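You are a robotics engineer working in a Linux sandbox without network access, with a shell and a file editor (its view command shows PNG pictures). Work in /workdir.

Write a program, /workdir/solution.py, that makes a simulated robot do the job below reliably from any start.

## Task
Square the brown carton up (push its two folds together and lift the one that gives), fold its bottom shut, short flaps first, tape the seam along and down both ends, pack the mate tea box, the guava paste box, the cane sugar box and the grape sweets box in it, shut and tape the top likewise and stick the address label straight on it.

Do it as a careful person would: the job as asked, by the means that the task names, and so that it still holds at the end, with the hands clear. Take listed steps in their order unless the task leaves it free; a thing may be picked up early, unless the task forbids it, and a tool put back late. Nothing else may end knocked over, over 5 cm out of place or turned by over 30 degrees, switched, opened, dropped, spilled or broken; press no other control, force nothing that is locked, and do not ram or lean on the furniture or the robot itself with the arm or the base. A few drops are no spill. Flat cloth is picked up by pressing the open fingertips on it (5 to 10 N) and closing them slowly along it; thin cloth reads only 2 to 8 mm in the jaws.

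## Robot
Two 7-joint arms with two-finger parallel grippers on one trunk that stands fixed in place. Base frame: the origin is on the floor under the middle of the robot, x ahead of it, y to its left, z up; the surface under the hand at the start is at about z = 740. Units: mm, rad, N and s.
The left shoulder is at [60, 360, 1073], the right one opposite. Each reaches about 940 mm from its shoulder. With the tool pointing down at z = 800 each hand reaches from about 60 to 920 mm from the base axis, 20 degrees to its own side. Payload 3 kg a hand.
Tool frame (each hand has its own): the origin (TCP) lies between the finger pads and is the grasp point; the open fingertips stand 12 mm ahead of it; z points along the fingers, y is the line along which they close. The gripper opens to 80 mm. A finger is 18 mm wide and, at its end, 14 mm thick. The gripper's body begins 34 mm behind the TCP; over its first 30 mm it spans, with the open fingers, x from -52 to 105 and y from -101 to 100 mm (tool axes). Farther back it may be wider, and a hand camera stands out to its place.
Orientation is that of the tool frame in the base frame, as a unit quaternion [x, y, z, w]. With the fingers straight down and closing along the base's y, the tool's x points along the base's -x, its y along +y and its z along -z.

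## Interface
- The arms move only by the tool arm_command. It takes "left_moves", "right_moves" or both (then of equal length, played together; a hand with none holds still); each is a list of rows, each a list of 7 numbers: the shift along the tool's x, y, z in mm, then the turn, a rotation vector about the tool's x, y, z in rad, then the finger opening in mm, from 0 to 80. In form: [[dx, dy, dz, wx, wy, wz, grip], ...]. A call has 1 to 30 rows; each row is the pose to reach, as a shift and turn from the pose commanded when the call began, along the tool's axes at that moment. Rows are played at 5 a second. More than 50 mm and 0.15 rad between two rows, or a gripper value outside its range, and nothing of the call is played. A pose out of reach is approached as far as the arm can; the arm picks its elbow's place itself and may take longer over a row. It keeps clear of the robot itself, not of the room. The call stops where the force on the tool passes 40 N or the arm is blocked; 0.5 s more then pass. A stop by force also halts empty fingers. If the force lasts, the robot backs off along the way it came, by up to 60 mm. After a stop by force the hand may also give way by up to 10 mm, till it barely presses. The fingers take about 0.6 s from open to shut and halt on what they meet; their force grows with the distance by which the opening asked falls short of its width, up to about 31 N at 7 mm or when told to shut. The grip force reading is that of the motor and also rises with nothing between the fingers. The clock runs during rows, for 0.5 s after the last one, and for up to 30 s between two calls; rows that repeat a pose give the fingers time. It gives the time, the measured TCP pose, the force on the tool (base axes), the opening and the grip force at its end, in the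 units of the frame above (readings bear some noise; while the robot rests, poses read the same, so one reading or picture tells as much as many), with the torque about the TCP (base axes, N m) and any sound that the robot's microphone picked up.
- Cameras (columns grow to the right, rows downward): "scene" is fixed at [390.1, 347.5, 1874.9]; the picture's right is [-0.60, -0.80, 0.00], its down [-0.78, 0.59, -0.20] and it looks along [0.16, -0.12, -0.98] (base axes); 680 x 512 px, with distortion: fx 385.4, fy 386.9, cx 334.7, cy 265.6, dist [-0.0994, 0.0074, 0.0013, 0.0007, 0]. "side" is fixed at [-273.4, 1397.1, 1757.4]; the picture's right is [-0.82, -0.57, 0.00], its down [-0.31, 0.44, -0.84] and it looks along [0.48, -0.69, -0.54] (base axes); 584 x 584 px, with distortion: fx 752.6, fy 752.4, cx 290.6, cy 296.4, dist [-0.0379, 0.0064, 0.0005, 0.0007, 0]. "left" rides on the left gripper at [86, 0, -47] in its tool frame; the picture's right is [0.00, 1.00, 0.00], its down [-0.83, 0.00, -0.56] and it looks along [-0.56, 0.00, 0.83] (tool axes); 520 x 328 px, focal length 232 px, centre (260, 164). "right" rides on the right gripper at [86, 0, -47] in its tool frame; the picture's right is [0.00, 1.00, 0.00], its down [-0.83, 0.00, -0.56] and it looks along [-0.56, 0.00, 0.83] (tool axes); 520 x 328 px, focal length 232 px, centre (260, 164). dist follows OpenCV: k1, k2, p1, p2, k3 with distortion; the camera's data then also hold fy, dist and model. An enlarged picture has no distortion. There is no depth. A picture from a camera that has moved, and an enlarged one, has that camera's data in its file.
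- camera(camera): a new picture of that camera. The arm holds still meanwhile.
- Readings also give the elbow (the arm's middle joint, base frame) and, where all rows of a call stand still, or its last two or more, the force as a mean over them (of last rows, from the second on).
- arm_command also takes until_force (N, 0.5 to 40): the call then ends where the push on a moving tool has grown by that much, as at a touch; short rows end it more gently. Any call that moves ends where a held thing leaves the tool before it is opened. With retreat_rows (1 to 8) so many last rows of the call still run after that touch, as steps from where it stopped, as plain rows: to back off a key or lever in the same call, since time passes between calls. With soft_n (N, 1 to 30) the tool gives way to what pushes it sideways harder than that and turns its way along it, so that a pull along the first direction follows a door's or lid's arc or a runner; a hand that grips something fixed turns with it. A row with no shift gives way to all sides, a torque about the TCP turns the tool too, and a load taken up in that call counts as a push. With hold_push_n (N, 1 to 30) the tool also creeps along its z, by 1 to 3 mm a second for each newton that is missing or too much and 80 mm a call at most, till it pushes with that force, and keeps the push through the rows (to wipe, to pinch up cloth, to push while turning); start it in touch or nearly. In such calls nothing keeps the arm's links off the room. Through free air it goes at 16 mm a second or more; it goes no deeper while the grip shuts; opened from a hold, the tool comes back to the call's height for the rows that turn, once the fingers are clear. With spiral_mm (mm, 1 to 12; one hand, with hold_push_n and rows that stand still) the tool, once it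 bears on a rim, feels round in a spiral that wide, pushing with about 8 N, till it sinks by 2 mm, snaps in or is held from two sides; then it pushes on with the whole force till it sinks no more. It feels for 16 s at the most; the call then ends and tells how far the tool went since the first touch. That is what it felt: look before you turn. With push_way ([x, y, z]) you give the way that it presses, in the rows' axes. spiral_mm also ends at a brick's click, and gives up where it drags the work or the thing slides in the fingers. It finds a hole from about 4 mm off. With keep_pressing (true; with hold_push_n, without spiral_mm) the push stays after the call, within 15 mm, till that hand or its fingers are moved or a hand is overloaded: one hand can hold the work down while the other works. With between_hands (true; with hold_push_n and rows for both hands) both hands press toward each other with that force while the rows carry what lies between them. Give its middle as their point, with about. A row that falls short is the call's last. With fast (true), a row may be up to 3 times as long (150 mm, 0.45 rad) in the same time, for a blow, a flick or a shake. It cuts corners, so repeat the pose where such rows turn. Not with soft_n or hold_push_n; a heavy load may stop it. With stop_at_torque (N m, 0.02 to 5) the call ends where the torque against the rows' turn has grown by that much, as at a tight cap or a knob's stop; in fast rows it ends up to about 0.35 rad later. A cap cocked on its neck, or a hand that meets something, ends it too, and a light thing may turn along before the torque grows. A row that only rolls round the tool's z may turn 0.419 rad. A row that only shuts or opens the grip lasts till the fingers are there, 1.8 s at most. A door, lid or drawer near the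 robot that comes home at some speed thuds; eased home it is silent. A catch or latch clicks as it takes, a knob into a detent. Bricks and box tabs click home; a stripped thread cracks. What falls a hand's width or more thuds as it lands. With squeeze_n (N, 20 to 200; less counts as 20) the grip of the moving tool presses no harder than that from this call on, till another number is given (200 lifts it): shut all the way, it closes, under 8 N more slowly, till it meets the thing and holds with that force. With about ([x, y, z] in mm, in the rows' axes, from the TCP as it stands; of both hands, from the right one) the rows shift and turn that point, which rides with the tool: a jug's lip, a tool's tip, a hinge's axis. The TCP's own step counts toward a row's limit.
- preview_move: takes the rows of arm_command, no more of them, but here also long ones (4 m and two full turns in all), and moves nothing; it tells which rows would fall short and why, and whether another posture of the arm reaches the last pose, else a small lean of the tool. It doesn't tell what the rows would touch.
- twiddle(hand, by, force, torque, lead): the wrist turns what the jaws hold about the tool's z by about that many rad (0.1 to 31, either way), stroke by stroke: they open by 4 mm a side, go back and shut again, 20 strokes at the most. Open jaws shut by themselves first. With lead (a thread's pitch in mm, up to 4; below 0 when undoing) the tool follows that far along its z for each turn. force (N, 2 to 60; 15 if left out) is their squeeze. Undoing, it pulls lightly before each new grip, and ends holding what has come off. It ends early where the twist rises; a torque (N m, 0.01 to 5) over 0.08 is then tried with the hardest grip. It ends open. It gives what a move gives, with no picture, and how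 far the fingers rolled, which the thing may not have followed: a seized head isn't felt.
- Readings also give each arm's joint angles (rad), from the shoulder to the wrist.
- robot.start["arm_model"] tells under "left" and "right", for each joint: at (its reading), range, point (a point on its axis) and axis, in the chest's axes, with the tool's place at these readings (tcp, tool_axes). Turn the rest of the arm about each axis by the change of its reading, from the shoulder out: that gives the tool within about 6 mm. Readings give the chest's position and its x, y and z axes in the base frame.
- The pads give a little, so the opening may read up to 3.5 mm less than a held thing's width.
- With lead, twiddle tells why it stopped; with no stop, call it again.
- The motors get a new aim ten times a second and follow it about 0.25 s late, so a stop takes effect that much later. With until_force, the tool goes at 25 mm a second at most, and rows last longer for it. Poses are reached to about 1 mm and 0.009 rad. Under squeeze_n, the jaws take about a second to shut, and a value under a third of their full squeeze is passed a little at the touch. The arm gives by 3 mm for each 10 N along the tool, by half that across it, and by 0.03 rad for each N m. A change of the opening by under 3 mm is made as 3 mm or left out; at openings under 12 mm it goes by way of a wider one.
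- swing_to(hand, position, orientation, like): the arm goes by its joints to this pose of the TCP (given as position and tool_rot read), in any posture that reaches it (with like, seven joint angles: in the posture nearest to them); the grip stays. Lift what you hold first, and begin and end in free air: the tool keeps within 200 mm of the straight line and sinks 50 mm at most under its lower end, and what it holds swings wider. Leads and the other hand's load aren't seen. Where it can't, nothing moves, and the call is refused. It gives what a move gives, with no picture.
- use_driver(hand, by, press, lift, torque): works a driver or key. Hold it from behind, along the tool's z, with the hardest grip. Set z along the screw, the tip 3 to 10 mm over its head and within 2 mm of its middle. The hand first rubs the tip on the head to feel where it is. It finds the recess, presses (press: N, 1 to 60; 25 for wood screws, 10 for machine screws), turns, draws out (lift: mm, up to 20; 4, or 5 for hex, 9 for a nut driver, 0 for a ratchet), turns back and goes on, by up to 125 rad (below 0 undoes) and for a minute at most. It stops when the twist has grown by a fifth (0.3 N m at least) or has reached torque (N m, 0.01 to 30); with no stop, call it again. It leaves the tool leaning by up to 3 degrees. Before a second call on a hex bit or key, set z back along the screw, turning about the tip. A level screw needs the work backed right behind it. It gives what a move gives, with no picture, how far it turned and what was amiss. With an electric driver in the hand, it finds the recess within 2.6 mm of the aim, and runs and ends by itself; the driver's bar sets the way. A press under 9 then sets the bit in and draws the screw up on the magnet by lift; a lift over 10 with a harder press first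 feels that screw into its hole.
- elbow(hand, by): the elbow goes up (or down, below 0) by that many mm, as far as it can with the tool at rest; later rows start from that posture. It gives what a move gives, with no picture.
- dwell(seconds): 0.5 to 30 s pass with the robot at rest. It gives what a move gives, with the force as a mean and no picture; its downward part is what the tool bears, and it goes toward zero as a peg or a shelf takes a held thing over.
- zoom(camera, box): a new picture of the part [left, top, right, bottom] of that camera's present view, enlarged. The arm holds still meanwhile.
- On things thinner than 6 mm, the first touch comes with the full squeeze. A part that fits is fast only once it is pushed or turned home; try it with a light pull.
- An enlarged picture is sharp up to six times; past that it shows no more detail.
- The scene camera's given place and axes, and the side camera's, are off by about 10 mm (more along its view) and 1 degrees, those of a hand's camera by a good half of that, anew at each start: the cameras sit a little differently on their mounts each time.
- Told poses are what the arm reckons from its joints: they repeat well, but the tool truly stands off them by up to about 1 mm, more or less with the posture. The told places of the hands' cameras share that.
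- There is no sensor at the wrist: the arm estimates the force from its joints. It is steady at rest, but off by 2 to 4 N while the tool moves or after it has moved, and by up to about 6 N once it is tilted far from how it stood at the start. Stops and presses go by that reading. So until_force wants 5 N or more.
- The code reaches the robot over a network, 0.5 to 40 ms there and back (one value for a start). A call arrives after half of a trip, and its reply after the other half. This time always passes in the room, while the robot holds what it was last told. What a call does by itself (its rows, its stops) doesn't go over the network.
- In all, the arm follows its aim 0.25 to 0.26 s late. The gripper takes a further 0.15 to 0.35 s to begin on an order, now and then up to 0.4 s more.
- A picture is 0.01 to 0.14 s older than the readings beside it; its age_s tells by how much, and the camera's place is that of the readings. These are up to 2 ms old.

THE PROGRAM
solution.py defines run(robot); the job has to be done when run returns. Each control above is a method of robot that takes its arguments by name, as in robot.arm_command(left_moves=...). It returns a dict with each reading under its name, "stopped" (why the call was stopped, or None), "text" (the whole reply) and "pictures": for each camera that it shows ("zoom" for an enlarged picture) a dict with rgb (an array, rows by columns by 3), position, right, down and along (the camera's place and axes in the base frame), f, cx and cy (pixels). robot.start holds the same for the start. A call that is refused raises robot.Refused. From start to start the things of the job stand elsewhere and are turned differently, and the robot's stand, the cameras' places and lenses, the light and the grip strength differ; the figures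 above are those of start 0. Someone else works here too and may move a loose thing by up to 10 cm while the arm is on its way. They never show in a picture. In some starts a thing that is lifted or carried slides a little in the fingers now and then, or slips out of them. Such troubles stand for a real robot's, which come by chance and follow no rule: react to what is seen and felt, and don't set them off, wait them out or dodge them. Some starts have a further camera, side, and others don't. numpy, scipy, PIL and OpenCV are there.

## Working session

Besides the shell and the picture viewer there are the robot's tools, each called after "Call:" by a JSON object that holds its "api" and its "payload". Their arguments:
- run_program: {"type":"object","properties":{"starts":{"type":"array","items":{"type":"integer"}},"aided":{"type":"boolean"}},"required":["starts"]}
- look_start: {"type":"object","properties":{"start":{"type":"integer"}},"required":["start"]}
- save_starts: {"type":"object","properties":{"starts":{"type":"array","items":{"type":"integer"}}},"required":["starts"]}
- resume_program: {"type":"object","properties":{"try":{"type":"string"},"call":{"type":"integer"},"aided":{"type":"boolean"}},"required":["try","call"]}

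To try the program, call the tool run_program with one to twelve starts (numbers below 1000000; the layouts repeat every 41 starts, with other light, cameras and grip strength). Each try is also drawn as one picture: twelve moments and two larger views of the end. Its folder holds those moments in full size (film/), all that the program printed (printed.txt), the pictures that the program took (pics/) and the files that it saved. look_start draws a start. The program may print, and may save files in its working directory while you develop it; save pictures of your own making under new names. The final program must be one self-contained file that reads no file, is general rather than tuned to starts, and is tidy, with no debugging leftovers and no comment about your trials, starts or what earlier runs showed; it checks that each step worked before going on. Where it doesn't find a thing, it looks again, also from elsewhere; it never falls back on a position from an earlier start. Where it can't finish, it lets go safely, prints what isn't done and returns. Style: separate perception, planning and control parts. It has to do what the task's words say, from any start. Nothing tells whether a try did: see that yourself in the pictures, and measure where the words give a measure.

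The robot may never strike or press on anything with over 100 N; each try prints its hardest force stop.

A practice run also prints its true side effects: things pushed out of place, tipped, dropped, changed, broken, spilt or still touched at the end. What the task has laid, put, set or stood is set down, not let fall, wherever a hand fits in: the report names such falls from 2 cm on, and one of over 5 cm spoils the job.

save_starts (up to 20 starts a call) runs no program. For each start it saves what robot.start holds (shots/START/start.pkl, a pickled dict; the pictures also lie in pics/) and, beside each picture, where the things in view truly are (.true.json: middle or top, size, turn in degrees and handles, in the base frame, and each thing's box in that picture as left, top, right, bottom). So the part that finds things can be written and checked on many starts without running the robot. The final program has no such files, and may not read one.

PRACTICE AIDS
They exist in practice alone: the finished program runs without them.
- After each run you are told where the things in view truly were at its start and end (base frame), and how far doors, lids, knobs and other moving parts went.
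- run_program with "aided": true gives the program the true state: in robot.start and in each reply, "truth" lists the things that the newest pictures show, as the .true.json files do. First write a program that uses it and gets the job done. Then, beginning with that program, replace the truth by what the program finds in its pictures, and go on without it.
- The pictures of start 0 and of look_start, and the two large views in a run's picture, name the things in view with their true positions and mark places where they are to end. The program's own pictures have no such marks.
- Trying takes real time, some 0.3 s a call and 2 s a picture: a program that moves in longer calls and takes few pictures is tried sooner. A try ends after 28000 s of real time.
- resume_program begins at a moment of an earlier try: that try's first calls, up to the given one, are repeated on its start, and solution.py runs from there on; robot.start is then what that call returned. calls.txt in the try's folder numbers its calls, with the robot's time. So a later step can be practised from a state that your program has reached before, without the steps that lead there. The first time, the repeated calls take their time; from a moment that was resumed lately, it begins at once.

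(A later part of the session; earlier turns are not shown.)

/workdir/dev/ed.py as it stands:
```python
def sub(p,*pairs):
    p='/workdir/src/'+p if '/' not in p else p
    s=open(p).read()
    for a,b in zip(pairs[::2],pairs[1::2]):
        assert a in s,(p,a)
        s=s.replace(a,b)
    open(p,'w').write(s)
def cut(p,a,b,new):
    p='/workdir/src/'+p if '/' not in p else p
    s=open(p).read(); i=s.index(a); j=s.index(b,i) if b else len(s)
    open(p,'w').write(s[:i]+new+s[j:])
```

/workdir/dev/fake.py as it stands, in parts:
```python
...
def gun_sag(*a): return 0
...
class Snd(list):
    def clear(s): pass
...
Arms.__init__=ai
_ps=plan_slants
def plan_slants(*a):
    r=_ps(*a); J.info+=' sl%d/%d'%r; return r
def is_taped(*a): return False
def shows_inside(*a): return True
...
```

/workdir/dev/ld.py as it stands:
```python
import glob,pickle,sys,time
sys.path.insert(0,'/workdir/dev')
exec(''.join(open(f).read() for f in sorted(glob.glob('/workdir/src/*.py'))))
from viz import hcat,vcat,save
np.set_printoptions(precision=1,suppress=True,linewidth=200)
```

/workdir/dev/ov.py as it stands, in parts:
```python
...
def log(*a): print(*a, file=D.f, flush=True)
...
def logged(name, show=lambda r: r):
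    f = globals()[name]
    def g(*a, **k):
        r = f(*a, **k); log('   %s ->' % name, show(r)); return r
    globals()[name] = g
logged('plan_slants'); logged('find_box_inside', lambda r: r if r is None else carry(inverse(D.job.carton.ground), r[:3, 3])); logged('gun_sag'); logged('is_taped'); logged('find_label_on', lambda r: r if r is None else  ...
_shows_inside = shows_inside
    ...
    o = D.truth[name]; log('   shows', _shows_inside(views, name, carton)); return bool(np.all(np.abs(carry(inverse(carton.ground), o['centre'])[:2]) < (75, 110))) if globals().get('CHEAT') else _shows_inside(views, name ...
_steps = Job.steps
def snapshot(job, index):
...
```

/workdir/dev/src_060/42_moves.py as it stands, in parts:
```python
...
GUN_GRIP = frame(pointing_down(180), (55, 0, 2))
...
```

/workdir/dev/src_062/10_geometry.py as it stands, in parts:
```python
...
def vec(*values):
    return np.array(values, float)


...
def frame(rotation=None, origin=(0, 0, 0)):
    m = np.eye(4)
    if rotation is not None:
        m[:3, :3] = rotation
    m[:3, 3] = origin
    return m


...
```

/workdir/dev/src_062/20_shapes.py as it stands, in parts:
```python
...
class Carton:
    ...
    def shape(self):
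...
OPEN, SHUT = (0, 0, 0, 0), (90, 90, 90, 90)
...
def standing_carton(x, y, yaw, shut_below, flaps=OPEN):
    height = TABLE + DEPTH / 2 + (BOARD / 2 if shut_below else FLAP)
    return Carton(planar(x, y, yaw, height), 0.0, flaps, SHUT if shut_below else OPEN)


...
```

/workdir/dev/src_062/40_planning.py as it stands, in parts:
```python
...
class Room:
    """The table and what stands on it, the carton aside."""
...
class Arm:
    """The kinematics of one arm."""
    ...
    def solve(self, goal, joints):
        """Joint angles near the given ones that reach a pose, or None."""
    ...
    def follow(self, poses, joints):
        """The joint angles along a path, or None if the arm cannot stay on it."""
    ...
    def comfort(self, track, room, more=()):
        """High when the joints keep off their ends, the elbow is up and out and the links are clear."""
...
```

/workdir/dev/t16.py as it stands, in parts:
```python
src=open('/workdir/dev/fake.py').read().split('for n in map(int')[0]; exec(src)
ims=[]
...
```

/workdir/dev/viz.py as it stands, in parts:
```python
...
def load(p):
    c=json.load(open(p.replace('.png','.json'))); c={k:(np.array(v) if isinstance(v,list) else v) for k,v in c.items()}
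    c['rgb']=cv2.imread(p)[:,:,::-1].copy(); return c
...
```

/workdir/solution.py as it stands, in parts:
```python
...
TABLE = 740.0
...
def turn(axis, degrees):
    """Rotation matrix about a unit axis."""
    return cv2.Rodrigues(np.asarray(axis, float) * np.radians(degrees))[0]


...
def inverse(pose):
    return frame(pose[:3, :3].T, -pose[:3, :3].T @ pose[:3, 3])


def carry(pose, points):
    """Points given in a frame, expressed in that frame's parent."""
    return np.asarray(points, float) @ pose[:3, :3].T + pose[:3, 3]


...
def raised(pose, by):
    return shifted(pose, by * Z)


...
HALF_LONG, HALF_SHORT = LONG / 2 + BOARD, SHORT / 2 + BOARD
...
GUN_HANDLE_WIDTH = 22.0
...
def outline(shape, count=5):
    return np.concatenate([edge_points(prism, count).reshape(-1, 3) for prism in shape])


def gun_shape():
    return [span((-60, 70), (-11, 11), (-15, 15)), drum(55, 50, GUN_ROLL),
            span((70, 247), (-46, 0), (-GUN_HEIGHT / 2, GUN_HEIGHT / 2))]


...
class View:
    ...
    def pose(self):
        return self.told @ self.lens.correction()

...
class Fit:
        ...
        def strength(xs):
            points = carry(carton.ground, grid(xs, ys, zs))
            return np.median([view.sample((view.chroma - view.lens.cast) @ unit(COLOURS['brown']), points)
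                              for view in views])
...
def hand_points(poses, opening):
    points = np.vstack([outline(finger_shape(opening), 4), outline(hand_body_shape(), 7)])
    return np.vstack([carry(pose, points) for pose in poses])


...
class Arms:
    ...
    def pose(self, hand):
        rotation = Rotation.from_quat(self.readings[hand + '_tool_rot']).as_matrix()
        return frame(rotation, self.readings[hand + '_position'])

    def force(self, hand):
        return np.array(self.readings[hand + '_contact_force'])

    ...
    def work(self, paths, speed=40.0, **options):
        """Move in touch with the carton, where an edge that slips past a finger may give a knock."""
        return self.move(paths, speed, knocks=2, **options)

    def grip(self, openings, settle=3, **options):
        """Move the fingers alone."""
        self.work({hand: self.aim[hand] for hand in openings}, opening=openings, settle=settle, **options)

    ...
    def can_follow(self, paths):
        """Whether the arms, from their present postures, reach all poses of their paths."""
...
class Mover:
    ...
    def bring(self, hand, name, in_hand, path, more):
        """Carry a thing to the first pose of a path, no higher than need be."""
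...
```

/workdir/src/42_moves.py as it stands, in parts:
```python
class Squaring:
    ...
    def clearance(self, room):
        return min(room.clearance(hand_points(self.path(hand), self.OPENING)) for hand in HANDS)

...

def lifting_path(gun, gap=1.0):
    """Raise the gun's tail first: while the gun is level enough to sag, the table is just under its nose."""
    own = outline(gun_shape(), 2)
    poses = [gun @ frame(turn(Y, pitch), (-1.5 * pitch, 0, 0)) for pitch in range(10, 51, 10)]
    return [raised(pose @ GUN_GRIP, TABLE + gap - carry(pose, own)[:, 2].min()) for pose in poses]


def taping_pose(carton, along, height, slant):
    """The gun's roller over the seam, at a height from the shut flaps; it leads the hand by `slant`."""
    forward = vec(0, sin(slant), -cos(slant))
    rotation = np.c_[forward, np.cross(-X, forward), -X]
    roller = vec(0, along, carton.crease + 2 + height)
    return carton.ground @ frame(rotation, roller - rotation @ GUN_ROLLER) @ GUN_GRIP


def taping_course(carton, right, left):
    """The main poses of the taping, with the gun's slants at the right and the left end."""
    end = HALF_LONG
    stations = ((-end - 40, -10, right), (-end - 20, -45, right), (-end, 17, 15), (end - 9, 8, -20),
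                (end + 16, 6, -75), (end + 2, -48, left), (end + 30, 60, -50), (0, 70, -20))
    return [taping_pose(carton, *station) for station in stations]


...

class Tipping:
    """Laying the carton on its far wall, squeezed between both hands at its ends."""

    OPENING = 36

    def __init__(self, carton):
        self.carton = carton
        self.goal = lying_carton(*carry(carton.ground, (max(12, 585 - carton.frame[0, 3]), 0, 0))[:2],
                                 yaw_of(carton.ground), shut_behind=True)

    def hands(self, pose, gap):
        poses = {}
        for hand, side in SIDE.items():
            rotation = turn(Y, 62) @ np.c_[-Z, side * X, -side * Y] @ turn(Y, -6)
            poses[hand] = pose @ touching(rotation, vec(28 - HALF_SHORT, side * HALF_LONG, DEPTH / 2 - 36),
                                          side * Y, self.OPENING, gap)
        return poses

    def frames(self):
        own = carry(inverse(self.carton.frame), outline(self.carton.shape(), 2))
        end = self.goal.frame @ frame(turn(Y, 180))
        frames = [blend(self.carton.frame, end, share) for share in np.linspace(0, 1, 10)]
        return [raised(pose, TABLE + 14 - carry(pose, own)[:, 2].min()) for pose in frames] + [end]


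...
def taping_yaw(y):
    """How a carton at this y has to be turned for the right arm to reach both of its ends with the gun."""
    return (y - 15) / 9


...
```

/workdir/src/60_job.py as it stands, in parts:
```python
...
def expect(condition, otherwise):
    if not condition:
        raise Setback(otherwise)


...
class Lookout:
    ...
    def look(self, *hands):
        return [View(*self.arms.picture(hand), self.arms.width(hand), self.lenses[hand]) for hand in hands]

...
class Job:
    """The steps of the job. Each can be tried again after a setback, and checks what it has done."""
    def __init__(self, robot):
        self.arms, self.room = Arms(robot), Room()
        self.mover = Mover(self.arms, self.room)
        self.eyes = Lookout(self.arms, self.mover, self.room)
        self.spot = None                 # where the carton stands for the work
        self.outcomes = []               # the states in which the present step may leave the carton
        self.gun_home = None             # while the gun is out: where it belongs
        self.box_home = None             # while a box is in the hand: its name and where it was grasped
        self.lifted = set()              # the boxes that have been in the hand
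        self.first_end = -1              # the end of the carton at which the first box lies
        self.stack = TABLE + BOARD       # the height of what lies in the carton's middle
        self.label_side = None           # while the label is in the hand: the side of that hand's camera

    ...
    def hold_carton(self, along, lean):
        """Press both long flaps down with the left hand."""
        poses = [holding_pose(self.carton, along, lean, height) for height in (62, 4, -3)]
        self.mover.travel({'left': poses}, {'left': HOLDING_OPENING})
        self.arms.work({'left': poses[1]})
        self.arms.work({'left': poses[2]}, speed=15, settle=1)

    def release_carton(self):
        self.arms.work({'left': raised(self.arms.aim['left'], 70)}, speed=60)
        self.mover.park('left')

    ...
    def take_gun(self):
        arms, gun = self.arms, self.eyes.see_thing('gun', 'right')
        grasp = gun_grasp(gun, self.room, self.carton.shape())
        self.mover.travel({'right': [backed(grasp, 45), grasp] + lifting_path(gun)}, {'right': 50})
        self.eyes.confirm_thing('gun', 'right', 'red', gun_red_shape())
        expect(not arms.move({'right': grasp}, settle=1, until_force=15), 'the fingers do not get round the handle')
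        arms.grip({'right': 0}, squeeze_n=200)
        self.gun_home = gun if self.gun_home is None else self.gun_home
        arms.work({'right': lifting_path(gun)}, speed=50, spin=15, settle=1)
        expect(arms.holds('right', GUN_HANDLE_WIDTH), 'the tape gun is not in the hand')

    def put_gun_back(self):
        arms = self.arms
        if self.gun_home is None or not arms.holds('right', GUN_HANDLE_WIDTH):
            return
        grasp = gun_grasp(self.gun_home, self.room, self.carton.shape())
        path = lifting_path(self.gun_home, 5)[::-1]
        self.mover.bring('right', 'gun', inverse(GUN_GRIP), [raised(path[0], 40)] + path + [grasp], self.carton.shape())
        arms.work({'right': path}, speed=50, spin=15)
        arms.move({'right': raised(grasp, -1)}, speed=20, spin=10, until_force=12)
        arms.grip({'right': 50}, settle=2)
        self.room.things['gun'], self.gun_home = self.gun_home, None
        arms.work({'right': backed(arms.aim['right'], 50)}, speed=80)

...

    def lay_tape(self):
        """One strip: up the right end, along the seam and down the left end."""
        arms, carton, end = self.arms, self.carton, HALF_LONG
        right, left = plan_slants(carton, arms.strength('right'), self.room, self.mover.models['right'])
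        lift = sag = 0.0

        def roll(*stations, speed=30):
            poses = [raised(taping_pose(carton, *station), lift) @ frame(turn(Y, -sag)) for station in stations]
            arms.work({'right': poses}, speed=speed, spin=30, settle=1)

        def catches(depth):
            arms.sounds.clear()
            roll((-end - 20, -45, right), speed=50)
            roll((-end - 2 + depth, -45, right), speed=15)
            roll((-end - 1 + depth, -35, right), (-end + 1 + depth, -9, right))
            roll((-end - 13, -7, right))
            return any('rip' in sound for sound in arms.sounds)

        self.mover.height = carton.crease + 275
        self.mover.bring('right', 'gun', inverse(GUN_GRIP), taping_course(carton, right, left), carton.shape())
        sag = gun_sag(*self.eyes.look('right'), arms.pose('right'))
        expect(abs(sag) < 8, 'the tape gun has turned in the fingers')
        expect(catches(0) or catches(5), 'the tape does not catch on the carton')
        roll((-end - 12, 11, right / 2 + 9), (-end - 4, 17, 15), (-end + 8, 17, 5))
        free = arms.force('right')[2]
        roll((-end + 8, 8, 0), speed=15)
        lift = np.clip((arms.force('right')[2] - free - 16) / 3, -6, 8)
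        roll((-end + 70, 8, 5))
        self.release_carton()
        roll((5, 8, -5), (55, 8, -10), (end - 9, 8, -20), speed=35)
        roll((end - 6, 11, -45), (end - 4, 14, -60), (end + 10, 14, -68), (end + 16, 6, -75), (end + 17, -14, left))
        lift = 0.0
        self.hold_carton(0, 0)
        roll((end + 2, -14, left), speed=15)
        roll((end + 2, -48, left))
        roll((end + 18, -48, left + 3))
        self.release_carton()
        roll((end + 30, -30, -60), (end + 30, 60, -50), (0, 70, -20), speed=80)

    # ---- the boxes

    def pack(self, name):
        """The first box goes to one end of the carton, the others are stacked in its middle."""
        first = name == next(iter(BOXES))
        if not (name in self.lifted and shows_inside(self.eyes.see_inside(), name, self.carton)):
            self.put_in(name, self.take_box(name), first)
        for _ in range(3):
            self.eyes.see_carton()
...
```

```bash
cd /workdir; cat > dev/t24.py <<'E'
exec(open('/workdir/dev/ld.py').read())
np.set_printoptions(precision=2)
st=pickle.load(open('/workdir/shots/2/start.pkl','rb')); ch=frame(np.transpose(st['chest axes']),st['chest position']); arm=Arm(st['arm_model']['right'],ch,-1)
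room=Room()
for spot in ((575,15),(635,15)):
  for below in (False,True):
    c=standing_carton(*spot,taping_yaw(spot[1]),below,SHUT)
    for r in (32,50,67):
        course=taping_course(c,r,-85)
        starts=[]
        for seed, roll in itertools.product(arm.SEEDS, (-2.4, -0.8, 0.8)):
            j = arm.solve(course[0], vec(*seed, roll))
            if j is not None and all(np.abs(j - o).max() > 0.5 for o in starts): starts.append(j)
        print(spot,below,r,course[1][:3,3])
        for j in starts:
            t=arm.follow(course,j)
            if t is not None: print('    %.2f'%arm.comfort(t,room,c.shape()),t[1],'min',t.min(0),'max',t.max(0))
E
python3 dev/t24.py
```

```text
(575, 15) False 32 [ 573.   -239.85 1025.77]
    0.01 [ 0.3  -0.1   0.03  2.69 -2.76  1.05  0.37] min [ 0.28 -0.25 -0.02  1.19 -2.81  0.84 -2.39] max [ 0.94  1.05  0.42  2.69 -1.96  1.31  0.37]
(575, 15) False 50 [ 573.   -274.64  981.85]
(575, 15) False 67 [ 573.   -293.5   932.39]
(575, 15) True 32 [ 573.   -239.85  951.57]
    -0.08 [ 0.84  0.15 -0.48  2.68 -2.75  1.24  0.5 ] min [ 0.78 -0.09 -0.49  1.05 -2.83  1.02 -2.29] max [ 1.23  1.22 -0.18  2.71 -1.74  1.24  0.5 ]
(575, 15) True 50 [ 573.   -274.64  907.65]
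    -0.04 [ 1.54  0.7  -1.09  2.63 -2.63  1.14  1.34] min [ 1.53  0.62 -1.64  1.06 -2.74  0.27 -2.33] max [ 2.13  1.39 -0.83  2.68 -1.09  1.14  1.34]
(575, 15) True 67 [ 573.   -293.5   858.19]
    -0.03 [ 1.29  0.75 -0.85  2.6  -2.62  1.29  1.64] min [ 1.29  0.53 -1.66  1.06 -2.73  0.41 -2.32] max [ 2.15  1.38 -0.79  2.66 -1.14  1.29  1.64]
(635, 15) False 32 [ 633.   -239.85 1025.77]
    -0.04 [-0.14  0.05  0.41  2.5  -2.81  1.01  0.36] min [-0.17 -0.09  0.36  0.95 -2.85  0.79 -2.49] max [ 0.84  1.21  0.67  2.5  -2.05  1.28  0.39]
    -0.06 [ 0.37  0.05 -0.09  2.5  -2.81  1.    0.38] min [ 0.34 -0.08 -0.11  0.93 -2.85  0.82 -2.45] max [ 0.97  1.18  0.19  2.5  -1.88  1.14  0.38]
(635, 15) False 50 [ 633.   -274.64  981.85]
(635, 15) False 67 [ 633.   -293.5   932.39]
(635, 15) True 32 [ 633.   -239.85  951.57]
    -0.12 [ 0.89  0.29 -0.58  2.48 -2.78  1.13  0.57] min [ 0.78  0.08 -0.63  0.72 -2.85  0.86 -2.42] max [ 1.31  1.42 -0.31  2.51 -1.59  1.13  0.57]
(635, 15) True 50 [ 633.   -274.64  907.65]
    -0.09 [ 1.44  0.86 -1.08  2.44 -2.67  1.03  1.43] min [ 1.31  0.78 -1.56  0.74 -2.77  0.08 -2.45] max [ 1.9   1.52 -0.81  2.49 -1.05  1.03  1.43]
(635, 15) True 67 [ 633.   -293.5   858.19]
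    -0.06 [ 1.25  0.89 -0.9   2.42 -2.65  1.17  1.7 ] min [ 1.25  0.78 -1.53  0.74 -2.74  0.12 -2.45] max [ 1.9   1.52 -0.81  2.47 -1.05  1.17  1.71]
```

```bash
cd /workdir; python3 - <<'E'
exec(open('/workdir/dev/ed.py').read())
cut('42_moves.py',"def lifting_path","def taping_pose",
'''def lifting_path(gun, pitch=30.0, gap=1.0):
    """Raise the gun's tail first: while the gun is level enough to sag, the table is just under its nose."""
    own = outline(gun_shape(), 2)
    poses = [gun @ frame(turn(Y, angle), (-2.2 * angle, 0, 0)) for angle in np.linspace(10, pitch, 4)]
    return [raised(pose @ GUN_GRIP, TABLE + gap - carry(pose, own)[:, 2].min()) for pose in poses]


# Weak fingers let a level gun sag, and a push across the gun prises them open. So the weaker they are,
# the more steeply they lift it and the more squarely they hold it to the carton's ends.
GUN_ANGLES = {'pitch': (50, 30), 'right end': (62, 32), 'left end': (-87, -75)}


def gun_angles(kind, strength):
    """The angle that suits a grip of some strength, then easier ones down to that for a strong grip."""
    weak, strong = GUN_ANGLES[kind]
    wanted = np.interp(strength, (18, 25), (weak, strong))
    return np.linspace(wanted, strong, 1 + int(np.ceil(abs(wanted - strong) / 6)))


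''')
cut('42_moves.py',"def taping_course","class Tipping",
'''def taping_course(carton):
    """The main poses of the taping."""
    end = HALF_LONG
    stations = ((-end - 40, -20, 32), (-end - 20, -45, 32), (-end, 17, 15), (end - 9, 8, -20),
                (end + 16, 6, -75), (end + 2, -48, -75), (end + 30, 60, -50), (0, 70, -20))
    return [taping_pose(carton, *station) for station in stations]


''')
sub('60_job.py',
"""        arms.work({'right': lifting_path(gun)}, speed=50, spin=15, settle=1)
""","""        self.gun_pitch = self.gun_angle('pitch', partial(lifting_path, gun))
        arms.work({'right': lifting_path(gun, self.gun_pitch)}, speed=50, spin=15, settle=1)
""",
"lifting_path(self.gun_home, 5)[::-1]","lifting_path(self.gun_home, self.gun_pitch, 5)[::-1]",
"""        self.box_home = None """,
"""        self.gun_pitch = None            # and how steeply it was lifted
        self.box_home = None """,
"""    def put_gun_back(self):""",
'''    def gun_angle(self, kind, path_for):
        """The most suitable angle of the gun for which there is room and reach."""
        angles = gun_angles(kind, self.arms.strength('right'))
        for angle in angles[:-1]:
            points = hand_points(path_for(angle)[1:], GUN_HANDLE_WIDTH)
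            if (min(self.room.clearance(points, ['gun']), points[:, 2].min() - TABLE) > 5
                    and self.arms.can_follow({'right': path_for(angle)})):
                return angle
        return angles[-1]

    def put_gun_back(self):''')
cut('60_job.py',"    def lay_tape","    # ---- the boxes",
'''    def lay_tape(self):
        """One strip: up the right end, along the seam and down the left end."""
        arms, carton, end = self.arms, self.carton, HALF_LONG
        lift = sag = 0.0

        def poses(*stations):
            return [raised(taping_pose(carton, *station), lift) @ frame(turn(Y, -sag)) for station in stations]

        def roll(*stations, speed=30):
            arms.work({'right': poses(*stations)}, speed=speed, spin=30, settle=1)

        def catches(slant, depth):
            arms.sounds.clear()
            roll((-end - 20, -45, slant), speed=50)
            roll((-end - 2 + depth, -45, slant), speed=15)
            roll((-end - 1 + depth, -35, slant), (-end + 1 + depth, -9, slant))
            roll((-end - 13, -7, slant))
            return any('rip' in sound for sound in arms.sounds)

        self.mover.height = carton.crease + 275
        self.mover.bring('right', 'gun', inverse(GUN_GRIP), taping_course(carton), carton.shape())
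        sag = gun_sag(*self.eyes.look('right'), arms.pose('right'))
        expect(abs(sag) < 8, 'the tape gun has turned in the fingers')
        slant = self.gun_angle('right end', lambda s: poses((-end - 20, -45, s), (-end, -45, s), (-end, -7, s)))
        expect(catches(slant, 0) or catches(slant, 5), 'the tape does not catch on the carton')
        roll((-end - 12, 11, slant / 2 + 9), (-end - 4, 17, 15), (-end + 8, 17, 5))
        free = arms.force('right')[2]
        roll((-end + 8, 8, 0), speed=15)
        lift = np.clip((arms.force('right')[2] - free - 16) / 3, -6, 8)
        roll((-end + 70, 8, 5))
        self.release_carton()
        roll((5, 8, -5), (55, 8, -10), (end - 9, 8, -20), speed=35)
        roll((end - 6, 11, -45), (end - 4, 14, -60), (end + 10, 14, -68), (end + 16, 6, -75))
        lift = 0.0
        slant = self.gun_angle('left end', lambda s: poses((end + 17, -14, s), (end + 18, -48, s)))
        roll((end + 17, -14, slant))
        self.hold_carton(0, 0)
        roll((end + 2, -14, slant), speed=15)
        roll((end + 2, -48, slant))
        roll((end + 18, -48, slant + 3))
        self.release_carton()
        roll((end + 30, -30, -60), (end + 30, 60, -50), (0, 70, -20), speed=80)

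''')
sub('/workdir/dev/ov.py',"logged('plan_slants'); ","")
sub('/workdir/dev/ov.py',"_steps = Job.steps","""_ga = Job.gun_angle
def ga(s, kind, f):
    r = _ga(s, kind, f); log('   angle', kind, '%.0f' % r, 'of', gun_angles(kind, s.arms.strength('right'))); return r
Job.gun_angle = ga
_steps = Job.steps""")
s=open('/workdir/dev/fake.py').read(); i=s.index('_ps=plan_slants'); j=s.index('def is_taped'); open('/workdir/dev/fake.py','w').write(s[:i]+s[j:])
E
G=30 dev/fk.sh 2 26 7 27; M=4 dev/mk.sh ov.py; echo "CHEAT=1" >> solution.py
```

```text
2 spot [575.  15.] t722 sw5 cpu25 [tapbot:r j5 0.0] [taptop:r j5 0.0] [stilab:swing with load 0.0]
7 spot [575. -75.] t763 sw7 cpu25 [shutop:l stretch 0.6]
26 spot [635.  15.] t733 sw5 cpu25 [tapbot:r j5 0.0]
27 spot [545.  60.] t745 sw8 cpu30 [tapbot:r j5 0.0] [stilab:r j5 0.0] [stilab:swing with load 0.0]
built 2236
```

Call:
{"api": "run_program", "payload": {"starts": [2,6,7,13,26,27,36,10], "aided": true}}

```text
start 2: the program ran to its end; ended at 533 s after 358 calls; force stops 2, the hardest at 40 N; side effects: none; picture: runs/063_start2/film.png
truly, at the start (base frame, mm): brown carton middle [546.0, 50.0, 742.0], turned -70.0 degrees; mate tea box middle [521.0, 257.0, 759.0], turned 76.0 degrees; brown carton inside top [495.0, 32.0, 818.0], turned -70.0 degrees; guava paste box middle [468.0, 381.0, 757.0], turned 89.0 degrees; cane sugar box middle [662.0, 257.0, 755.0], turned 26.0 degrees; grape sweets box middle [792.0, 287.0, 756.0], turned 25.0 degrees; address label middle [655.0, -551.0, 815.0], turned -111.0 degrees; brown carton right wall middle [610.0, -123.0, 744.0], turned to 2.0 degrees (shut 90.0, open 0.0); brown carton back wall middle [598.0, -90.0, 751.0], turned to 178.0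 degrees (shut 90.0, open 0.0); brown carton right top flap middle [699.0, -90.0, 744.0], turned to -0.0 degrees (shut 90.0, open 0.0); brown carton back top flap middle [691.0, -56.0, 751.0], turned to 0.0 degrees (shut 90.0, open 0.0); brown carton right bottom flap middle [521.0, -156.0, 744.0], turned to -0.0 degrees (shut 90.0, open 0.0); brown carton back bottom flap middle [505.0, -124.0, 751.0], turned to 0.0 degrees (shut 90.0, open 0.0); red tape gun middle [672.0, -363.0, 769.0], turned 14.0 degrees; table football ball middle [609.0, 420.0, 763.0], turned -143.0 degrees; brown carton left wall middle [534.0, 83.0, 748.0], turned to 2.0 degrees (shut 90.0, open 0.0)
truly, at the end (base frame, mm): brown carton middle [654.0, 7.0, 802.0], turned -90.0 degrees; mate tea box middle [567.0, -67.0, 766.0], turned 178.0 degrees; brown carton inside top [577.0, 7.0, 748.0], turned -90.0 degrees; guava paste box middle [567.0, 18.0, 763.0], turned -179.0 degrees; cane sugar box middle [664.0, 314.0, 755.0], turned 26.0 degrees; grape sweets box middle [792.0, 287.0, 756.0], turned 25.0 degrees; address label middle [655.0, -551.0, 815.0], turned -111.0 degrees; brown carton left wall middle [577.0, 119.0, 802.0], turned to 89.9 degrees (shut 90.0, open 0.0); table football ball middle [609.0, 420.0, 763.0], turned -143.0 degrees; brown carton left top flap middle [577.0, 119.0, 897.0], turned to 0.0 degrees (shut 90.0, open 0.0); small wooden dish middle [609.0, 426.0, 754.0], turned -57.0 degrees; brown carton left bottom flap middle [577.0, 81.0, 746.0], turned to 90.0 degrees (shut 90.0, open 0.0); brown carton front top flap middle [685.0, 7.0, 886.0], turned to -53.7 degrees (shut 90.0, open 0.0); brown carton front bottom flap middle [616.0, 7.0, 742.0], turned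 to 90.3 degrees (shut 90.0, open 0.0); brown carton back bottom flap middle [538.0, 7.0, 742.0], turned to 90.3 degrees (shut 90.0, open 0.0); brown carton back wall middle [500.0, 7.0, 802.0], turned to 90.1 degrees (shut 90.0, open 0.0)
truly, parts that move: brown carton right wall turns from 90 (shut) to 0 (open) degrees: 2 at the start, 2 to 135 on the way, 89.9 at the end; brown carton back wall turns from 90 (shut) to 0 (open) degrees: 178 at the start, 45 to 178 on the way, 90.1 at the end; brown carton right top flap turns from 90 (shut) to 0 (open) degrees: -0 at the start, -0 to -0 on the way, -0 at the end; brown carton back top flap turns from 90 (shut) to 0 (open) degrees: 0 at the start, -93.9 to 1.4 on the way, -55 at the end; brown carton right bottom flap turns from 90 (shut) to 0 (open) degrees: -0 at the start, -0 to 153.9 on the way, 90 at the end; brown carton back bottom flap turns from 90 (shut) to 0 (open) degrees: 0 at the start, -2.5 to 90.4 on the way, 90.3 at the end; brown carton left wall turns from 90 (shut) to 0 (open) degrees: 2 at the start, 2 to 135 on the way, 89.9 at the end; brown carton left top flap turns from 90 (shut) to 0 (open) degrees: 0 at the start, 0 to 0 on the way, 0 at the end
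squaring the carton: stopped in row 9 (left hand): the force on the tool passed its limit at 40 N (the readings are from after the stop); the commanded pose is now the measured one
squaring the carton: stopped in row 9 (left hand): the force on the tool passed its limit at 40 N (the readings are from after the stop); the commanded pose is now the measured one
standing the carton on its top: the carton seems to have been moved
packing the cane sugar box: the cane sugar box seems to have been moved

start 6: the program ran to its end; ended at 995 s after 605 calls; force stops 2, the hardest at 42 N; side effects: parcel sweets broken; mate tea box was let fall 3 cm into its place; picture: runs/063_start6/film.png
truly, at the start (base frame, mm): brown carton middle [681.0, 109.0, 742.0], turned -80.0 degrees; mate tea box middle [640.0, 297.0, 759.0], turned 6.0 degrees; brown carton inside top [628.0, 99.0, 818.0], turned -80.0 degrees; guava paste box middle [625.0, 382.0, 757.0], turned -13.0 degrees; cane sugar box middle [903.0, 257.0, 755.0], turned 90.0 degrees; grape sweets box middle [775.0, 323.0, 756.0], turned 1.0 degrees; address label middle [610.0, -445.0, 815.0], turned -93.0 degrees; brown carton back bottom flap middle [611.0, -56.0, 751.0], turned to 0.0 degrees (shut 90.0, open 0.0); red tape gun middle [730.0, -246.0, 769.0], turned 2.0 degrees; brown carton back wall middle [708.0, -38.0, 751.0], turned to 178.0 degrees (shut 90.0, open 0.0); brown carton back top flap middle [806.0, -20.0, 751.0], turned to 0.0 degrees (shut 90.0, open 0.0); brown carton left bottom flap middle [582.0, 126.0, 748.0], turned to 0.0 degrees (shut 90.0, open 0.0); label feeder middle [636.0, -446.0, 777.0], turned -93.0 degrees; brown carton front bottom flap middle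 [584.0, 91.0, 742.0], turned to 0.0 degrees (shut 90.0, open 0.0); brown carton left wall middle [675.0, 144.0, 748.0], turned to 2.0 degrees (shut 90.0, open 0.0); table football ball middle [631.0, 518.0, 763.0], turned 177.0 degrees
truly, at the end (base frame, mm): brown carton middle [714.0, 8.0, 802.0], turned -90.0 degrees; mate tea box middle [632.0, -74.0, 766.0], turned 0.0 degrees; brown carton inside top [637.0, 8.0, 748.0], turned -90.0 degrees; guava paste box middle [626.0, 8.0, 760.0], turned -178.0 degrees; cane sugar box middle [624.0, 7.0, 792.0], turned -3.0 degrees; grape sweets box middle [626.0, 6.0, 823.0], turned -180.0 degrees; address label middle [610.0, -445.0, 815.0], turned -93.0 degrees; brown carton left top flap middle [638.0, 81.0, 857.0], turned to 93.1 degrees (shut 90.0, open 0.0); brown carton right top flap middle [636.0, -66.0, 856.0], turned to 94.1 degrees (shut 90.0, open 0.0); brown carton back top flap middle [599.0, 7.0, 863.0], turned to 90.5 degrees (shut 90.0, open 0.0); brown carton front top flap middle [676.0, 8.0, 863.0], turned to 90.5 degrees (shut 90.0, open 0.0); brown carton left wall middle [638.0, 119.0, 802.0], turned to 89.1 degrees (shut 90.0, open 0.0); brown carton right wall middle [637.0, -104.0, 802.0], turned to 89.1 degrees (shut 90.0, open 0.0); brown carton back wall middle [560.0, 7.0, 802.0], turned to 90.9 degrees (shut 90.0, open 0.0); red tape gun middle [735.0, -250.0, 769.0], turned 2.0 degrees; brown carton left bottom flap middle [638.0, 81.0, 745.0], turned to 89.7 degrees (shut 90.0, open 0.0)
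truly, parts that move: brown carton back bottom flap turns from 90 (shut) to 0 (open) degrees: 0 at the start, -2.5 to 90.4 on the way, 90 at the end; brown carton back wall turns from 90 (shut) to 0 (open) degrees: 178 at the start, 45 to 178 on the way, 90.9 at the end; brown carton back top flap turns from 90 (shut) to 0 (open) degrees: 0 at the start, -92 to 90.6 on the way, 90.5 at the end; brown carton left bottom flap turns from 90 (shut) to 0 (open) degrees: 0 at the start, 0 to 151.3 on the way, 89.7 at the end; brown carton front bottom flap turns from 90 (shut) to 0 (open) degrees: 0 at the start, 0 to 90.4 on the way, 90 at the end; brown carton left wall turns from 90 (shut) to 0 (open) degrees: 2 at the start, 2 to 135 on the way, 89.1 at the end; brown carton left top flap turns from 90 (shut) to 0 (open) degrees: 0 at the start, -0.7 to 153.8 on the way, 93.1 at the end; brown carton right bottom flap turns from 90 (shut) to 0 (open) degrees: -0 at the start, -0 to 150.7 on the way, 89.9 at the end
packing the cane sugar box: the fingers do not get round the cane sugar box
sticking the label on: the label is not on the carton
sticking the label on: the label is not on the carton
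sticking the label on: the label is not on the carton

start 7: the program ran to its end; ended at 948 s after 581 calls; force stops 0; side effects: parcel sweets broken; picture: runs/063_start7/film.png
truly, at the start (base frame, mm): brown carton middle [630.0, -12.0, 742.0], turned -97.0 degrees; mate tea box middle [542.0, 169.0, 759.0], turned 5.0 degrees; brown carton inside top [575.0, -6.0, 818.0], turned -97.0 degrees; guava paste box middle [536.0, 276.0, 757.0], turned 3.0 degrees; cane sugar box middle [726.0, 164.0, 755.0], turned 163.0 degrees; grape sweets box middle [679.0, 282.0, 756.0], turned 137.0 degrees; address label middle [679.0, -529.0, 815.0], turned -102.0 degrees; brown carton back bottom flap middle [514.0, -150.0, 751.0], turned to 0.0 degrees (shut 90.0, open 0.0); table football ball middle [507.0, 415.0, 763.0], turned -175.0 degrees; brown carton back wall middle [612.0, -161.0, 751.0], turned to 178.0 degrees (shut 90.0, open 0.0); small wooden dish middle [511.0, 421.0, 754.0], turned -89.0 degrees; brown carton front bottom flap middle [531.0, -1.0, 742.0], turned to 0.0 degrees (shut 90.0, open 0.0); brown carton left bottom flap middle [539.0, 34.0, 748.0], turned to 0.0 degrees (shut 90.0, open 0.0); brown carton left wall middle [634.0, 22.0, 748.0], turned to 2.0 degrees (shut 90.0, open 0.0); brown carton back top flap middle [710.0, -173.0, 751.0], turned to 0.0 degrees (shut 90.0, open 0.0); red tape gun middle [602.0, -353.0, 769.0], turned 6.0 degrees
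truly, at the end (base frame, mm): brown carton middle [650.0, -93.0, 802.0], turned -101.0 degrees; mate tea box middle [551.0, -157.0, 766.0], turned 168.0 degrees; brown carton inside top [574.0, -78.0, 748.0], turned -101.0 degrees; guava paste box middle [564.0, -69.0, 762.0], turned 170.0 degrees; cane sugar box middle [561.0, -80.0, 794.0], turned -10.0 degrees; grape sweets box middle [559.0, -80.0, 825.0], turned -11.0 degrees; address label middle [539.0, -69.0, 865.0], turned -11.0 degrees; table football ball middle [507.0, 415.0, 763.0], turned -175.0 degrees; small wooden dish middle [511.0, 421.0, 754.0], turned -89.0 degrees; label feeder middle [704.0, -534.0, 777.0], turned -102.0 degrees
truly, parts that move: brown carton back bottom flap turns from 90 (shut) to 0 (open) degrees: 0 at the start, -2.5 to 90.3 on the way, 90 at the end; brown carton back wall turns from 90 (shut) to 0 (open) degrees: 178 at the start, 45 to 178 on the way, 91.5 at the end; brown carton front bottom flap turns from 90 (shut) to 0 (open) degrees: 0 at the start, 0 to 90.5 on the way, 90 at the end; brown carton left bottom flap turns from 90 (shut) to 0 (open) degrees: 0 at the start, 0 to 154.8 on the way, 89.7 at the end; brown carton left wall turns from 90 (shut) to 0 (open) degrees: 2 at the start, 2 to 135 on the way, 88.5 at the end; brown carton back top flap turns from 90 (shut) to 0 (open) degrees: 0 at the start, -93 to 90.6 on the way, 90.5 at the end; brown carton left top flap turns from 90 (shut) to 0 (open) degrees: 0 at the start, 0 to 153.3 on the way, 92.8 at the end; brown carton front top flap turns from 90 (shut) to 0 (open) degrees: 0 at the start, -91 to 90.4 on the way, 90.4 at the end
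shutting the bottom: stopped in row 14 (left hand): the arm was blocked (arm near the other arm); the commanded pose is now the measured one
packing the cane sugar box: stopped in row 1 (left hand): the held thing left the tool; the commanded pose is now the measured one
packing the grape sweets box: stopped in row 4 (left hand): the held thing left the tool; the commanded pose is now the measured one
Done.

start 13: the program ran to its end; ended at 954 s after 571 calls; force stops 1, the hardest at 40 N; side effects: none; picture: runs/063_start13/film.png
truly, at the start (base frame, mm): brown carton middle [534.0, 14.0, 742.0], turned -69.0 degrees; mate tea box middle [472.0, 246.0, 759.0], turned 4.0 degrees; brown carton inside top [483.0, -6.0, 818.0], turned -69.0 degrees; guava paste box middle [484.0, 345.0, 757.0], turned 171.0 degrees; cane sugar box middle [695.0, 238.0, 755.0], turned 118.0 degrees; grape sweets box middle [594.0, 227.0, 756.0], turned -66.0 degrees; address label middle [658.0, -493.0, 815.0], turned -118.0 degrees; red tape gun middle [661.0, -323.0, 769.0], turned 8.0 degrees; brown carton back wall middle [588.0, -126.0, 751.0], turned to 178.0 degrees (shut 90.0, open 0.0); brown carton back bottom flap middle [495.0, -161.0, 751.0], turned to 0.0 degrees (shut 90.0, open 0.0); brown carton back top flap middle [680.0, -91.0, 751.0], turned to 0.0 degrees (shut 90.0, open 0.0); label feeder middle [680.0, -505.0, 777.0], turned -118.0 degrees; table football ball middle [491.0, 480.0, 763.0], turned -155.0 degrees; small wooden dish middle [492.0, 486.0, 754.0], turned -69.0 degrees; brown carton front bottom flap middle [442.0, -21.0, 742.0], turned to 0.0 degrees (shut 90.0, open 0.0); brown carton left top flap middle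 [610.0, 81.0, 748.0], turned to 0.0 degrees (shut 90.0, open 0.0)
truly, at the end (base frame, mm): brown carton middle [656.0, -20.0, 802.0], turned -93.0 degrees; mate tea box middle [567.0, -89.0, 766.0], turned 175.0 degrees; brown carton inside top [579.0, -15.0, 748.0], turned -93.0 degrees; guava paste box middle [570.0, -6.0, 762.0], turned -3.0 degrees; cane sugar box middle [568.0, -16.0, 794.0], turned -3.0 degrees; grape sweets box middle [568.0, -17.0, 825.0], turned 177.0 degrees; address label middle [545.0, -8.0, 865.0], turned -3.0 degrees; table football ball middle [491.0, 480.0, 763.0], turned -155.0 degrees; small wooden dish middle [492.0, 486.0, 754.0], turned -69.0 degrees; label feeder middle [680.0, -505.0, 777.0], turned -118.0 degrees
truly, parts that move: brown carton back wall turns from 90 (shut) to 0 (open) degrees: 178 at the start, 45 to 178 on the way, 89.4 at the end; brown carton back bottom flap turns from 90 (shut) to 0 (open) degrees: 0 at the start, -2.5 to 90.4 on the way, 90 at the end; brown carton back top flap turns from 90 (shut) to 0 (open) degrees: 0 at the start, -92.2 to 90.5 on the way, 90.4 at the end; brown carton front bottom flap turns from 90 (shut) to 0 (open) degrees: 0 at the start, 0 to 90.4 on the way, 90 at the end; brown carton left top flap turns from 90 (shut) to 0 (open) degrees: 0 at the start, -0.2 to 151.9 on the way, 92.1 at the end; brown carton right wall turns from 90 (shut) to 0 (open) degrees: 2 at the start, 2 to 135 on the way, 90.6 at the end; brown carton left wall turns from 90 (shut) to 0 (open) degrees: 2 at the start, 2 to 135 on the way, 90.6 at the end; brown carton front top flap turns from 90 (shut) to 0 (open) degrees: 0 at the start, -91.7 to 90.4 on the way, 90.4 at the end
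packing the guava paste box: the left hand fell short of its aim
Done.

start 26: the program ran to its end; ended at 919 s after 541 calls; force stops 0; side effects: none; picture: runs/063_start26/film.png
truly, at the start (base frame, mm): brown carton middle [672.0, 179.0, 742.0], turned -87.0 degrees; mate tea box middle [607.0, 358.0, 759.0], turned -169.0 degrees; brown carton inside top [617.0, 176.0, 818.0], turned -87.0 degrees; guava paste box middle [649.0, 453.0, 757.0], turned 163.0 degrees; cane sugar box middle [758.0, 339.0, 755.0], turned -6.0 degrees; grape sweets box middle [854.0, 493.0, 756.0], turned -62.0 degrees; address label middle [770.0, -413.0, 815.0], turned -73.0 degrees; brown carton left bottom flap middle [575.0, 208.0, 748.0], turned to 0.0 degrees (shut 90.0, open 0.0); brown carton right bottom flap middle [588.0, -11.0, 744.0], turned to -0.0 degrees (shut 90.0, open 0.0); brown carton back bottom flap middle [582.0, 23.0, 751.0], turned to 0.0 degrees (shut 90.0, open 0.0); table football ball middle [722.0, 569.0, 763.0], turned 166.0 degrees; brown carton left wall middle [670.0, 214.0, 748.0], turned to 2.0 degrees (shut 90.0, open 0.0); small wooden dish middle [726.0, 574.0, 754.0], turned -107.0 degrees; brown carton front bottom flap middle [573.0, 173.0, 742.0], turned to 0.0 degrees (shut 90.0, open 0.0); brown carton right wall middle [683.0, -6.0, 744.0], turned to 2.0 degrees (shut 90.0, open 0.0); brown carton back wall middle [681.0, 29.0, 751.0], turned to 178.0 degrees (shut 90.0, open 0.0)
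truly, at the end (base frame, mm): brown carton middle [733.0, 53.0, 802.0], turned -87.0 degrees; mate tea box middle [657.0, -27.0, 766.0], turned 2.0 degrees; brown carton inside top [656.0, 49.0, 748.0], turned -87.0 degrees; guava paste box middle [645.0, 58.0, 760.0], turned 3.0 degrees; cane sugar box middle [643.0, 50.0, 792.0], turned -176.0 degrees; grape sweets box middle [643.0, 49.0, 823.0], turned -176.0 degrees; address label middle [620.0, 56.0, 865.0], turned 3.0 degrees
truly, parts that move: brown carton left bottom flap turns from 90 (shut) to 0 (open) degrees: 0 at the start, 0 to 147.9 on the way, 89.7 at the end; brown carton right bottom flap turns from 90 (shut) to 0 (open) degrees: -0 at the start, -0 to 155.2 on the way, 89.7 at the end; brown carton back bottom flap turns from 90 (shut) to 0 (open) degrees: 0 at the start, -2.5 to 90.4 on the way, 90 at the end; brown carton left wall turns from 90 (shut) to 0 (open) degrees: 2 at the start, 2 to 135 on the way, 90.8 at the end; brown carton front bottom flap turns from 90 (shut) to 0 (open) degrees: 0 at the start, -1 to 90.5 on the way, 90 at the end; brown carton right wall turns from 90 (shut) to 0 (open) degrees: 2 at the start, 2 to 135 on the way, 90.8 at the end; brown carton back wall turns from 90 (shut) to 0 (open) degrees: 178 at the start, 45 to 178 on the way, 89.2 at the end; brown carton left top flap turns from 90 (shut) to 0 (open) degrees: 0 at the start, 0 to 148.8 on the way, 92.3 at the end
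taping the top: the right arm finds no way to its work
Done.

start 27: the program ran to its end; ended at 875 s after 536 calls; force stops 1, the hardest at 40 N; side effects: none; picture: runs/063_start27/film.png
truly, at the start (base frame, mm): brown carton middle [586.0, 108.0, 742.0], turned 13.0 degrees; mate tea box middle [512.0, 327.0, 759.0], turned -61.0 degrees; brown carton inside top [598.0, 55.0, 818.0], turned 13.0 degrees; guava paste box middle [551.0, 512.0, 757.0], turned -28.0 degrees; cane sugar box middle [634.0, 339.0, 755.0], turned 122.0 degrees; grape sweets box middle [777.0, 540.0, 756.0], turned 113.0 degrees; address label middle [604.0, -333.0, 815.0], turned -86.0 degrees; table football ball middle [564.0, 638.0, 763.0], turned -159.0 degrees; brown carton left bottom flap middle [574.0, 7.0, 748.0], turned to 0.0 degrees (shut 90.0, open 0.0); small wooden dish middle [565.0, 644.0, 754.0], turned -73.0 degrees; brown carton front bottom flap middle [609.0, 11.0, 742.0], turned to 0.0 degrees (shut 90.0, open 0.0); brown carton left wall middle [552.0, 100.0, 748.0], turned to 2.0 degrees (shut 90.0, open 0.0); red tape gun middle [682.0, -117.0, 769.0], turned 23.0 degrees; brown carton front top flap middle [563.0, 204.0, 742.0], turned to 0.0 degrees (shut 90.0, open 0.0); brown carton left top flap middle [530.0, 192.0, 748.0], turned to 0.0 degrees (shut 90.0, open 0.0); brown carton back top flap middle [709.0, 238.0, 751.0], turned to 0.0 degrees (shut 90.0, open 0.0)
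truly, at the end (base frame, mm): brown carton middle [623.0, 66.0, 802.0], turned -85.0 degrees; mate tea box middle [545.0, -22.0, 766.0], turned -177.0 degrees; brown carton inside top [546.0, 59.0, 748.0], turned -85.0 degrees; guava paste box middle [534.0, 67.0, 762.0], turned -175.0 degrees; cane sugar box middle [536.0, 56.0, 794.0], turned 7.0 degrees; grape sweets box middle [536.0, 56.0, 825.0], turned 5.0 degrees; address label middle [511.0, 62.0, 865.0], turned 5.0 degrees; table football ball middle [564.0, 638.0, 763.0], turned -159.0 degrees; small wooden dish middle [565.0, 644.0, 754.0], turned -73.0 degrees
truly, parts that move: brown carton left bottom flap turns from 90 (shut) to 0 (open) degrees: 0 at the start, 0 to 154.2 on the way, 89.7 at the end; brown carton front bottom flap turns from 90 (shut) to 0 (open) degrees: 0 at the start, -0.1 to 90.6 on the way, 90 at the end; brown carton left wall turns from 90 (shut) to 0 (open) degrees: 2 at the start, 2 to 135 on the way, 90.1 at the end; brown carton front top flap turns from 90 (shut) to 0 (open) degrees: 0 at the start, -91.9 to 90.5 on the way, 90.5 at the end; brown carton left top flap turns from 90 (shut) to 0 (open) degrees: 0 at the start, 0 to 151.5 on the way, 93.6 at the end; brown carton back top flap turns from 90 (shut) to 0 (open) degrees: 0 at the start, -92.3 to 90.6 on the way, 90.5 at the end; brown carton right top flap turns from 90 (shut) to 0 (open) degrees: -0 at the start, -0 to 152.9 on the way, 93.4 at the end; brown carton back wall turns from 90 (shut) to 0 (open) degrees: 178 at the start, 45 to 178 on the way, 89.9 at the end
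squaring the carton: stopped in row 9 (right hand): the force on the tool passed its limit at 40 N (the readings are from after the stop); the commanded pose is now the measured one
Done.

start 36: the program ran to its end; ended at 867 s after 540 calls; force stops 1, the hardest at 40 N; side effects: none; picture: runs/063_start36/film.png
truly, at the start (base frame, mm): brown carton middle [646.0, 163.0, 742.0], turned -75.0 degrees; mate tea box middle [473.0, 315.0, 759.0], turned -105.0 degrees; brown carton inside top [593.0, 149.0, 818.0], turned -75.0 degrees; guava paste box middle [456.0, 436.0, 757.0], turned 153.0 degrees; cane sugar box middle [592.0, 363.0, 755.0], turned 92.0 degrees; grape sweets box middle [806.0, 332.0, 756.0], turned -156.0 degrees; address label middle [503.0, -375.0, 815.0], turned -93.0 degrees; red tape gun middle [689.0, -166.0, 769.0], turned 13.0 degrees; brown carton left bottom flap middle [545.0, 173.0, 748.0], turned to 0.0 degrees (shut 90.0, open 0.0); brown carton back bottom flap middle [588.0, -7.0, 751.0], turned to 0.0 degrees (shut 90.0, open 0.0); brown carton back wall middle [684.0, 18.0, 751.0], turned to 178.0 degrees (shut 90.0, open 0.0); table football ball middle [643.0, 571.0, 763.0], turned 163.0 degrees; brown carton left wall middle [637.0, 197.0, 748.0], turned to 2.0 degrees (shut 90.0, open 0.0); brown carton front bottom flap middle [550.0, 138.0, 742.0], turned to 0.0 degrees (shut 90.0, open 0.0); small wooden dish middle [648.0, 575.0, 754.0], turned -110.0 degrees; brown carton back top flap middle [779.0, 42.0, 751.0], turned to 0.0 degrees (shut 90.0, open 0.0)
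truly, at the end (base frame, mm): brown carton middle [653.0, 62.0, 802.0], turned -85.0 degrees; mate tea box middle [575.0, -24.0, 766.0], turned 2.0 degrees; brown carton inside top [576.0, 55.0, 748.0], turned -85.0 degrees; guava paste box middle [563.0, 64.0, 762.0], turned 5.0 degrees; cane sugar box middle [562.0, 53.0, 794.0], turned 5.0 degrees; grape sweets box middle [565.0, 52.0, 825.0], turned 6.0 degrees; address label middle [539.0, 59.0, 865.0], turned 5.0 degrees; label feeder middle [529.0, -377.0, 777.0], turned -93.0 degrees; table football ball middle [643.0, 571.0, 763.0], turned 163.0 degrees; small wooden dish middle [648.0, 575.0, 754.0], turned -110.0 degrees
truly, parts that move: brown carton left bottom flap turns from 90 (shut) to 0 (open) degrees: 0 at the start, 0 to 151 on the way, 89.7 at the end; brown carton back bottom flap turns from 90 (shut) to 0 (open) degrees: 0 at the start, -2.3 to 90.4 on the way, 90 at the end; brown carton back wall turns from 90 (shut) to 0 (open) degrees: 178 at the start, 45 to 178 on the way, 89.7 at the end; brown carton left wall turns from 90 (shut) to 0 (open) degrees: 2 at the start, 2 to 135 on the way, 90.3 at the end; brown carton front bottom flap turns from 90 (shut) to 0 (open) degrees: 0 at the start, 0 to 90.4 on the way, 90 at the end; brown carton back top flap turns from 90 (shut) to 0 (open) degrees: 0 at the start, -92.2 to 90.5 on the way, 90.5 at the end; brown carton left top flap turns from 90 (shut) to 0 (open) degrees: 0 at the start, 0 to 153.1 on the way, 92.6 at the end; brown carton front top flap turns from 90 (shut) to 0 (open) degrees: 0 at the start, -93.3 to 90.4 on the way, 90.4 at the end
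Done.

start 10: the program ran to its end; ended at 834 s after 515 calls; force stops 0; side effects: none; picture: runs/063_start10/film.png
truly, at the start (base frame, mm): brown carton middle [572.0, 29.0, 742.0], turned -82.0 degrees; mate tea box middle [632.0, 242.0, 759.0], turned -116.0 degrees; brown carton inside top [517.0, 22.0, 818.0], turned -82.0 degrees; guava paste box middle [509.0, 293.0, 757.0], turned 37.0 degrees; cane sugar box middle [764.0, 200.0, 755.0], turned 34.0 degrees; grape sweets box middle [814.0, 341.0, 756.0], turned 86.0 degrees; address label middle [609.0, -553.0, 815.0], turned -66.0 degrees; brown carton back bottom flap middle [494.0, -133.0, 751.0], turned to 0.0 degrees (shut 90.0, open 0.0); brown carton back wall middle [592.0, -119.0, 751.0], turned to 178.0 degrees (shut 90.0, open 0.0); brown carton right bottom flap middle [503.0, -167.0, 744.0], turned to -0.0 degrees (shut 90.0, open 0.0); brown carton right wall middle [597.0, -154.0, 744.0], turned to 2.0 degrees (shut 90.0, open 0.0); table football ball middle [562.0, 406.0, 763.0], turned -160.0 degrees; brown carton back top flap middle [690.0, -106.0, 751.0], turned to 0.0 degrees (shut 90.0, open 0.0); brown carton right top flap middle [691.0, -141.0, 744.0], turned to -0.0 degrees (shut 90.0, open 0.0); small wooden dish middle [563.0, 412.0, 754.0], turned -74.0 degrees; brown carton front bottom flap middle [474.0, 16.0, 742.0], turned to 0.0 degrees (shut 90.0, open 0.0)
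truly, at the end (base frame, mm): brown carton middle [652.0, -4.0, 802.0], turned -92.0 degrees; mate tea box middle [566.0, -81.0, 766.0], turned -3.0 degrees; brown carton inside top [576.0, -1.0, 748.0], turned -92.0 degrees; guava paste box middle [566.0, 8.0, 762.0], turned -2.0 degrees; cane sugar box middle [563.0, -2.0, 794.0], turned 178.0 degrees; grape sweets box middle [566.0, -3.0, 825.0], turned 178.0 degrees; address label middle [539.0, 3.0, 865.0], turned -2.0 degrees; label feeder middle [633.0, -542.0, 777.0], turned -66.0 degrees; table football ball middle [562.0, 406.0, 763.0], turned -160.0 degrees; small wooden dish middle [563.0, 412.0, 754.0], turned -74.0 degrees
truly, parts that move: brown carton back bottom flap turns from 90 (shut) to 0 (open) degrees: 0 at the start, -2.2 to 90.4 on the way, 90 at the end; brown carton back wall turns from 90 (shut) to 0 (open) degrees: 178 at the start, 45 to 178 on the way, 89.7 at the end; brown carton right bottom flap turns from 90 (shut) to 0 (open) degrees: -0 at the start, -0 to 154 on the way, 89.7 at the end; brown carton right wall turns from 90 (shut) to 0 (open) degrees: 2 at the start, 2 to 135 on the way, 90.3 at the end; brown carton back top flap turns from 90 (shut) to 0 (open) degrees: 0 at the start, -94.2 to 90.5 on the way, 90.5 at the end; brown carton right top flap turns from 90 (shut) to 0 (open) degrees: -0 at the start, -1.4 to 152.7 on the way, 92.5 at the end; brown carton front bottom flap turns from 90 (shut) to 0 (open) degrees: 0 at the start, -1.1 to 90.5 on the way, 90 at the end; brown carton left wall turns from 90 (shut) to 0 (open) degrees: 2 at the start, 2 to 135 on the way, 90.3 at the end
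packing the guava paste box: the guava paste box seems to have been moved
Done.
```

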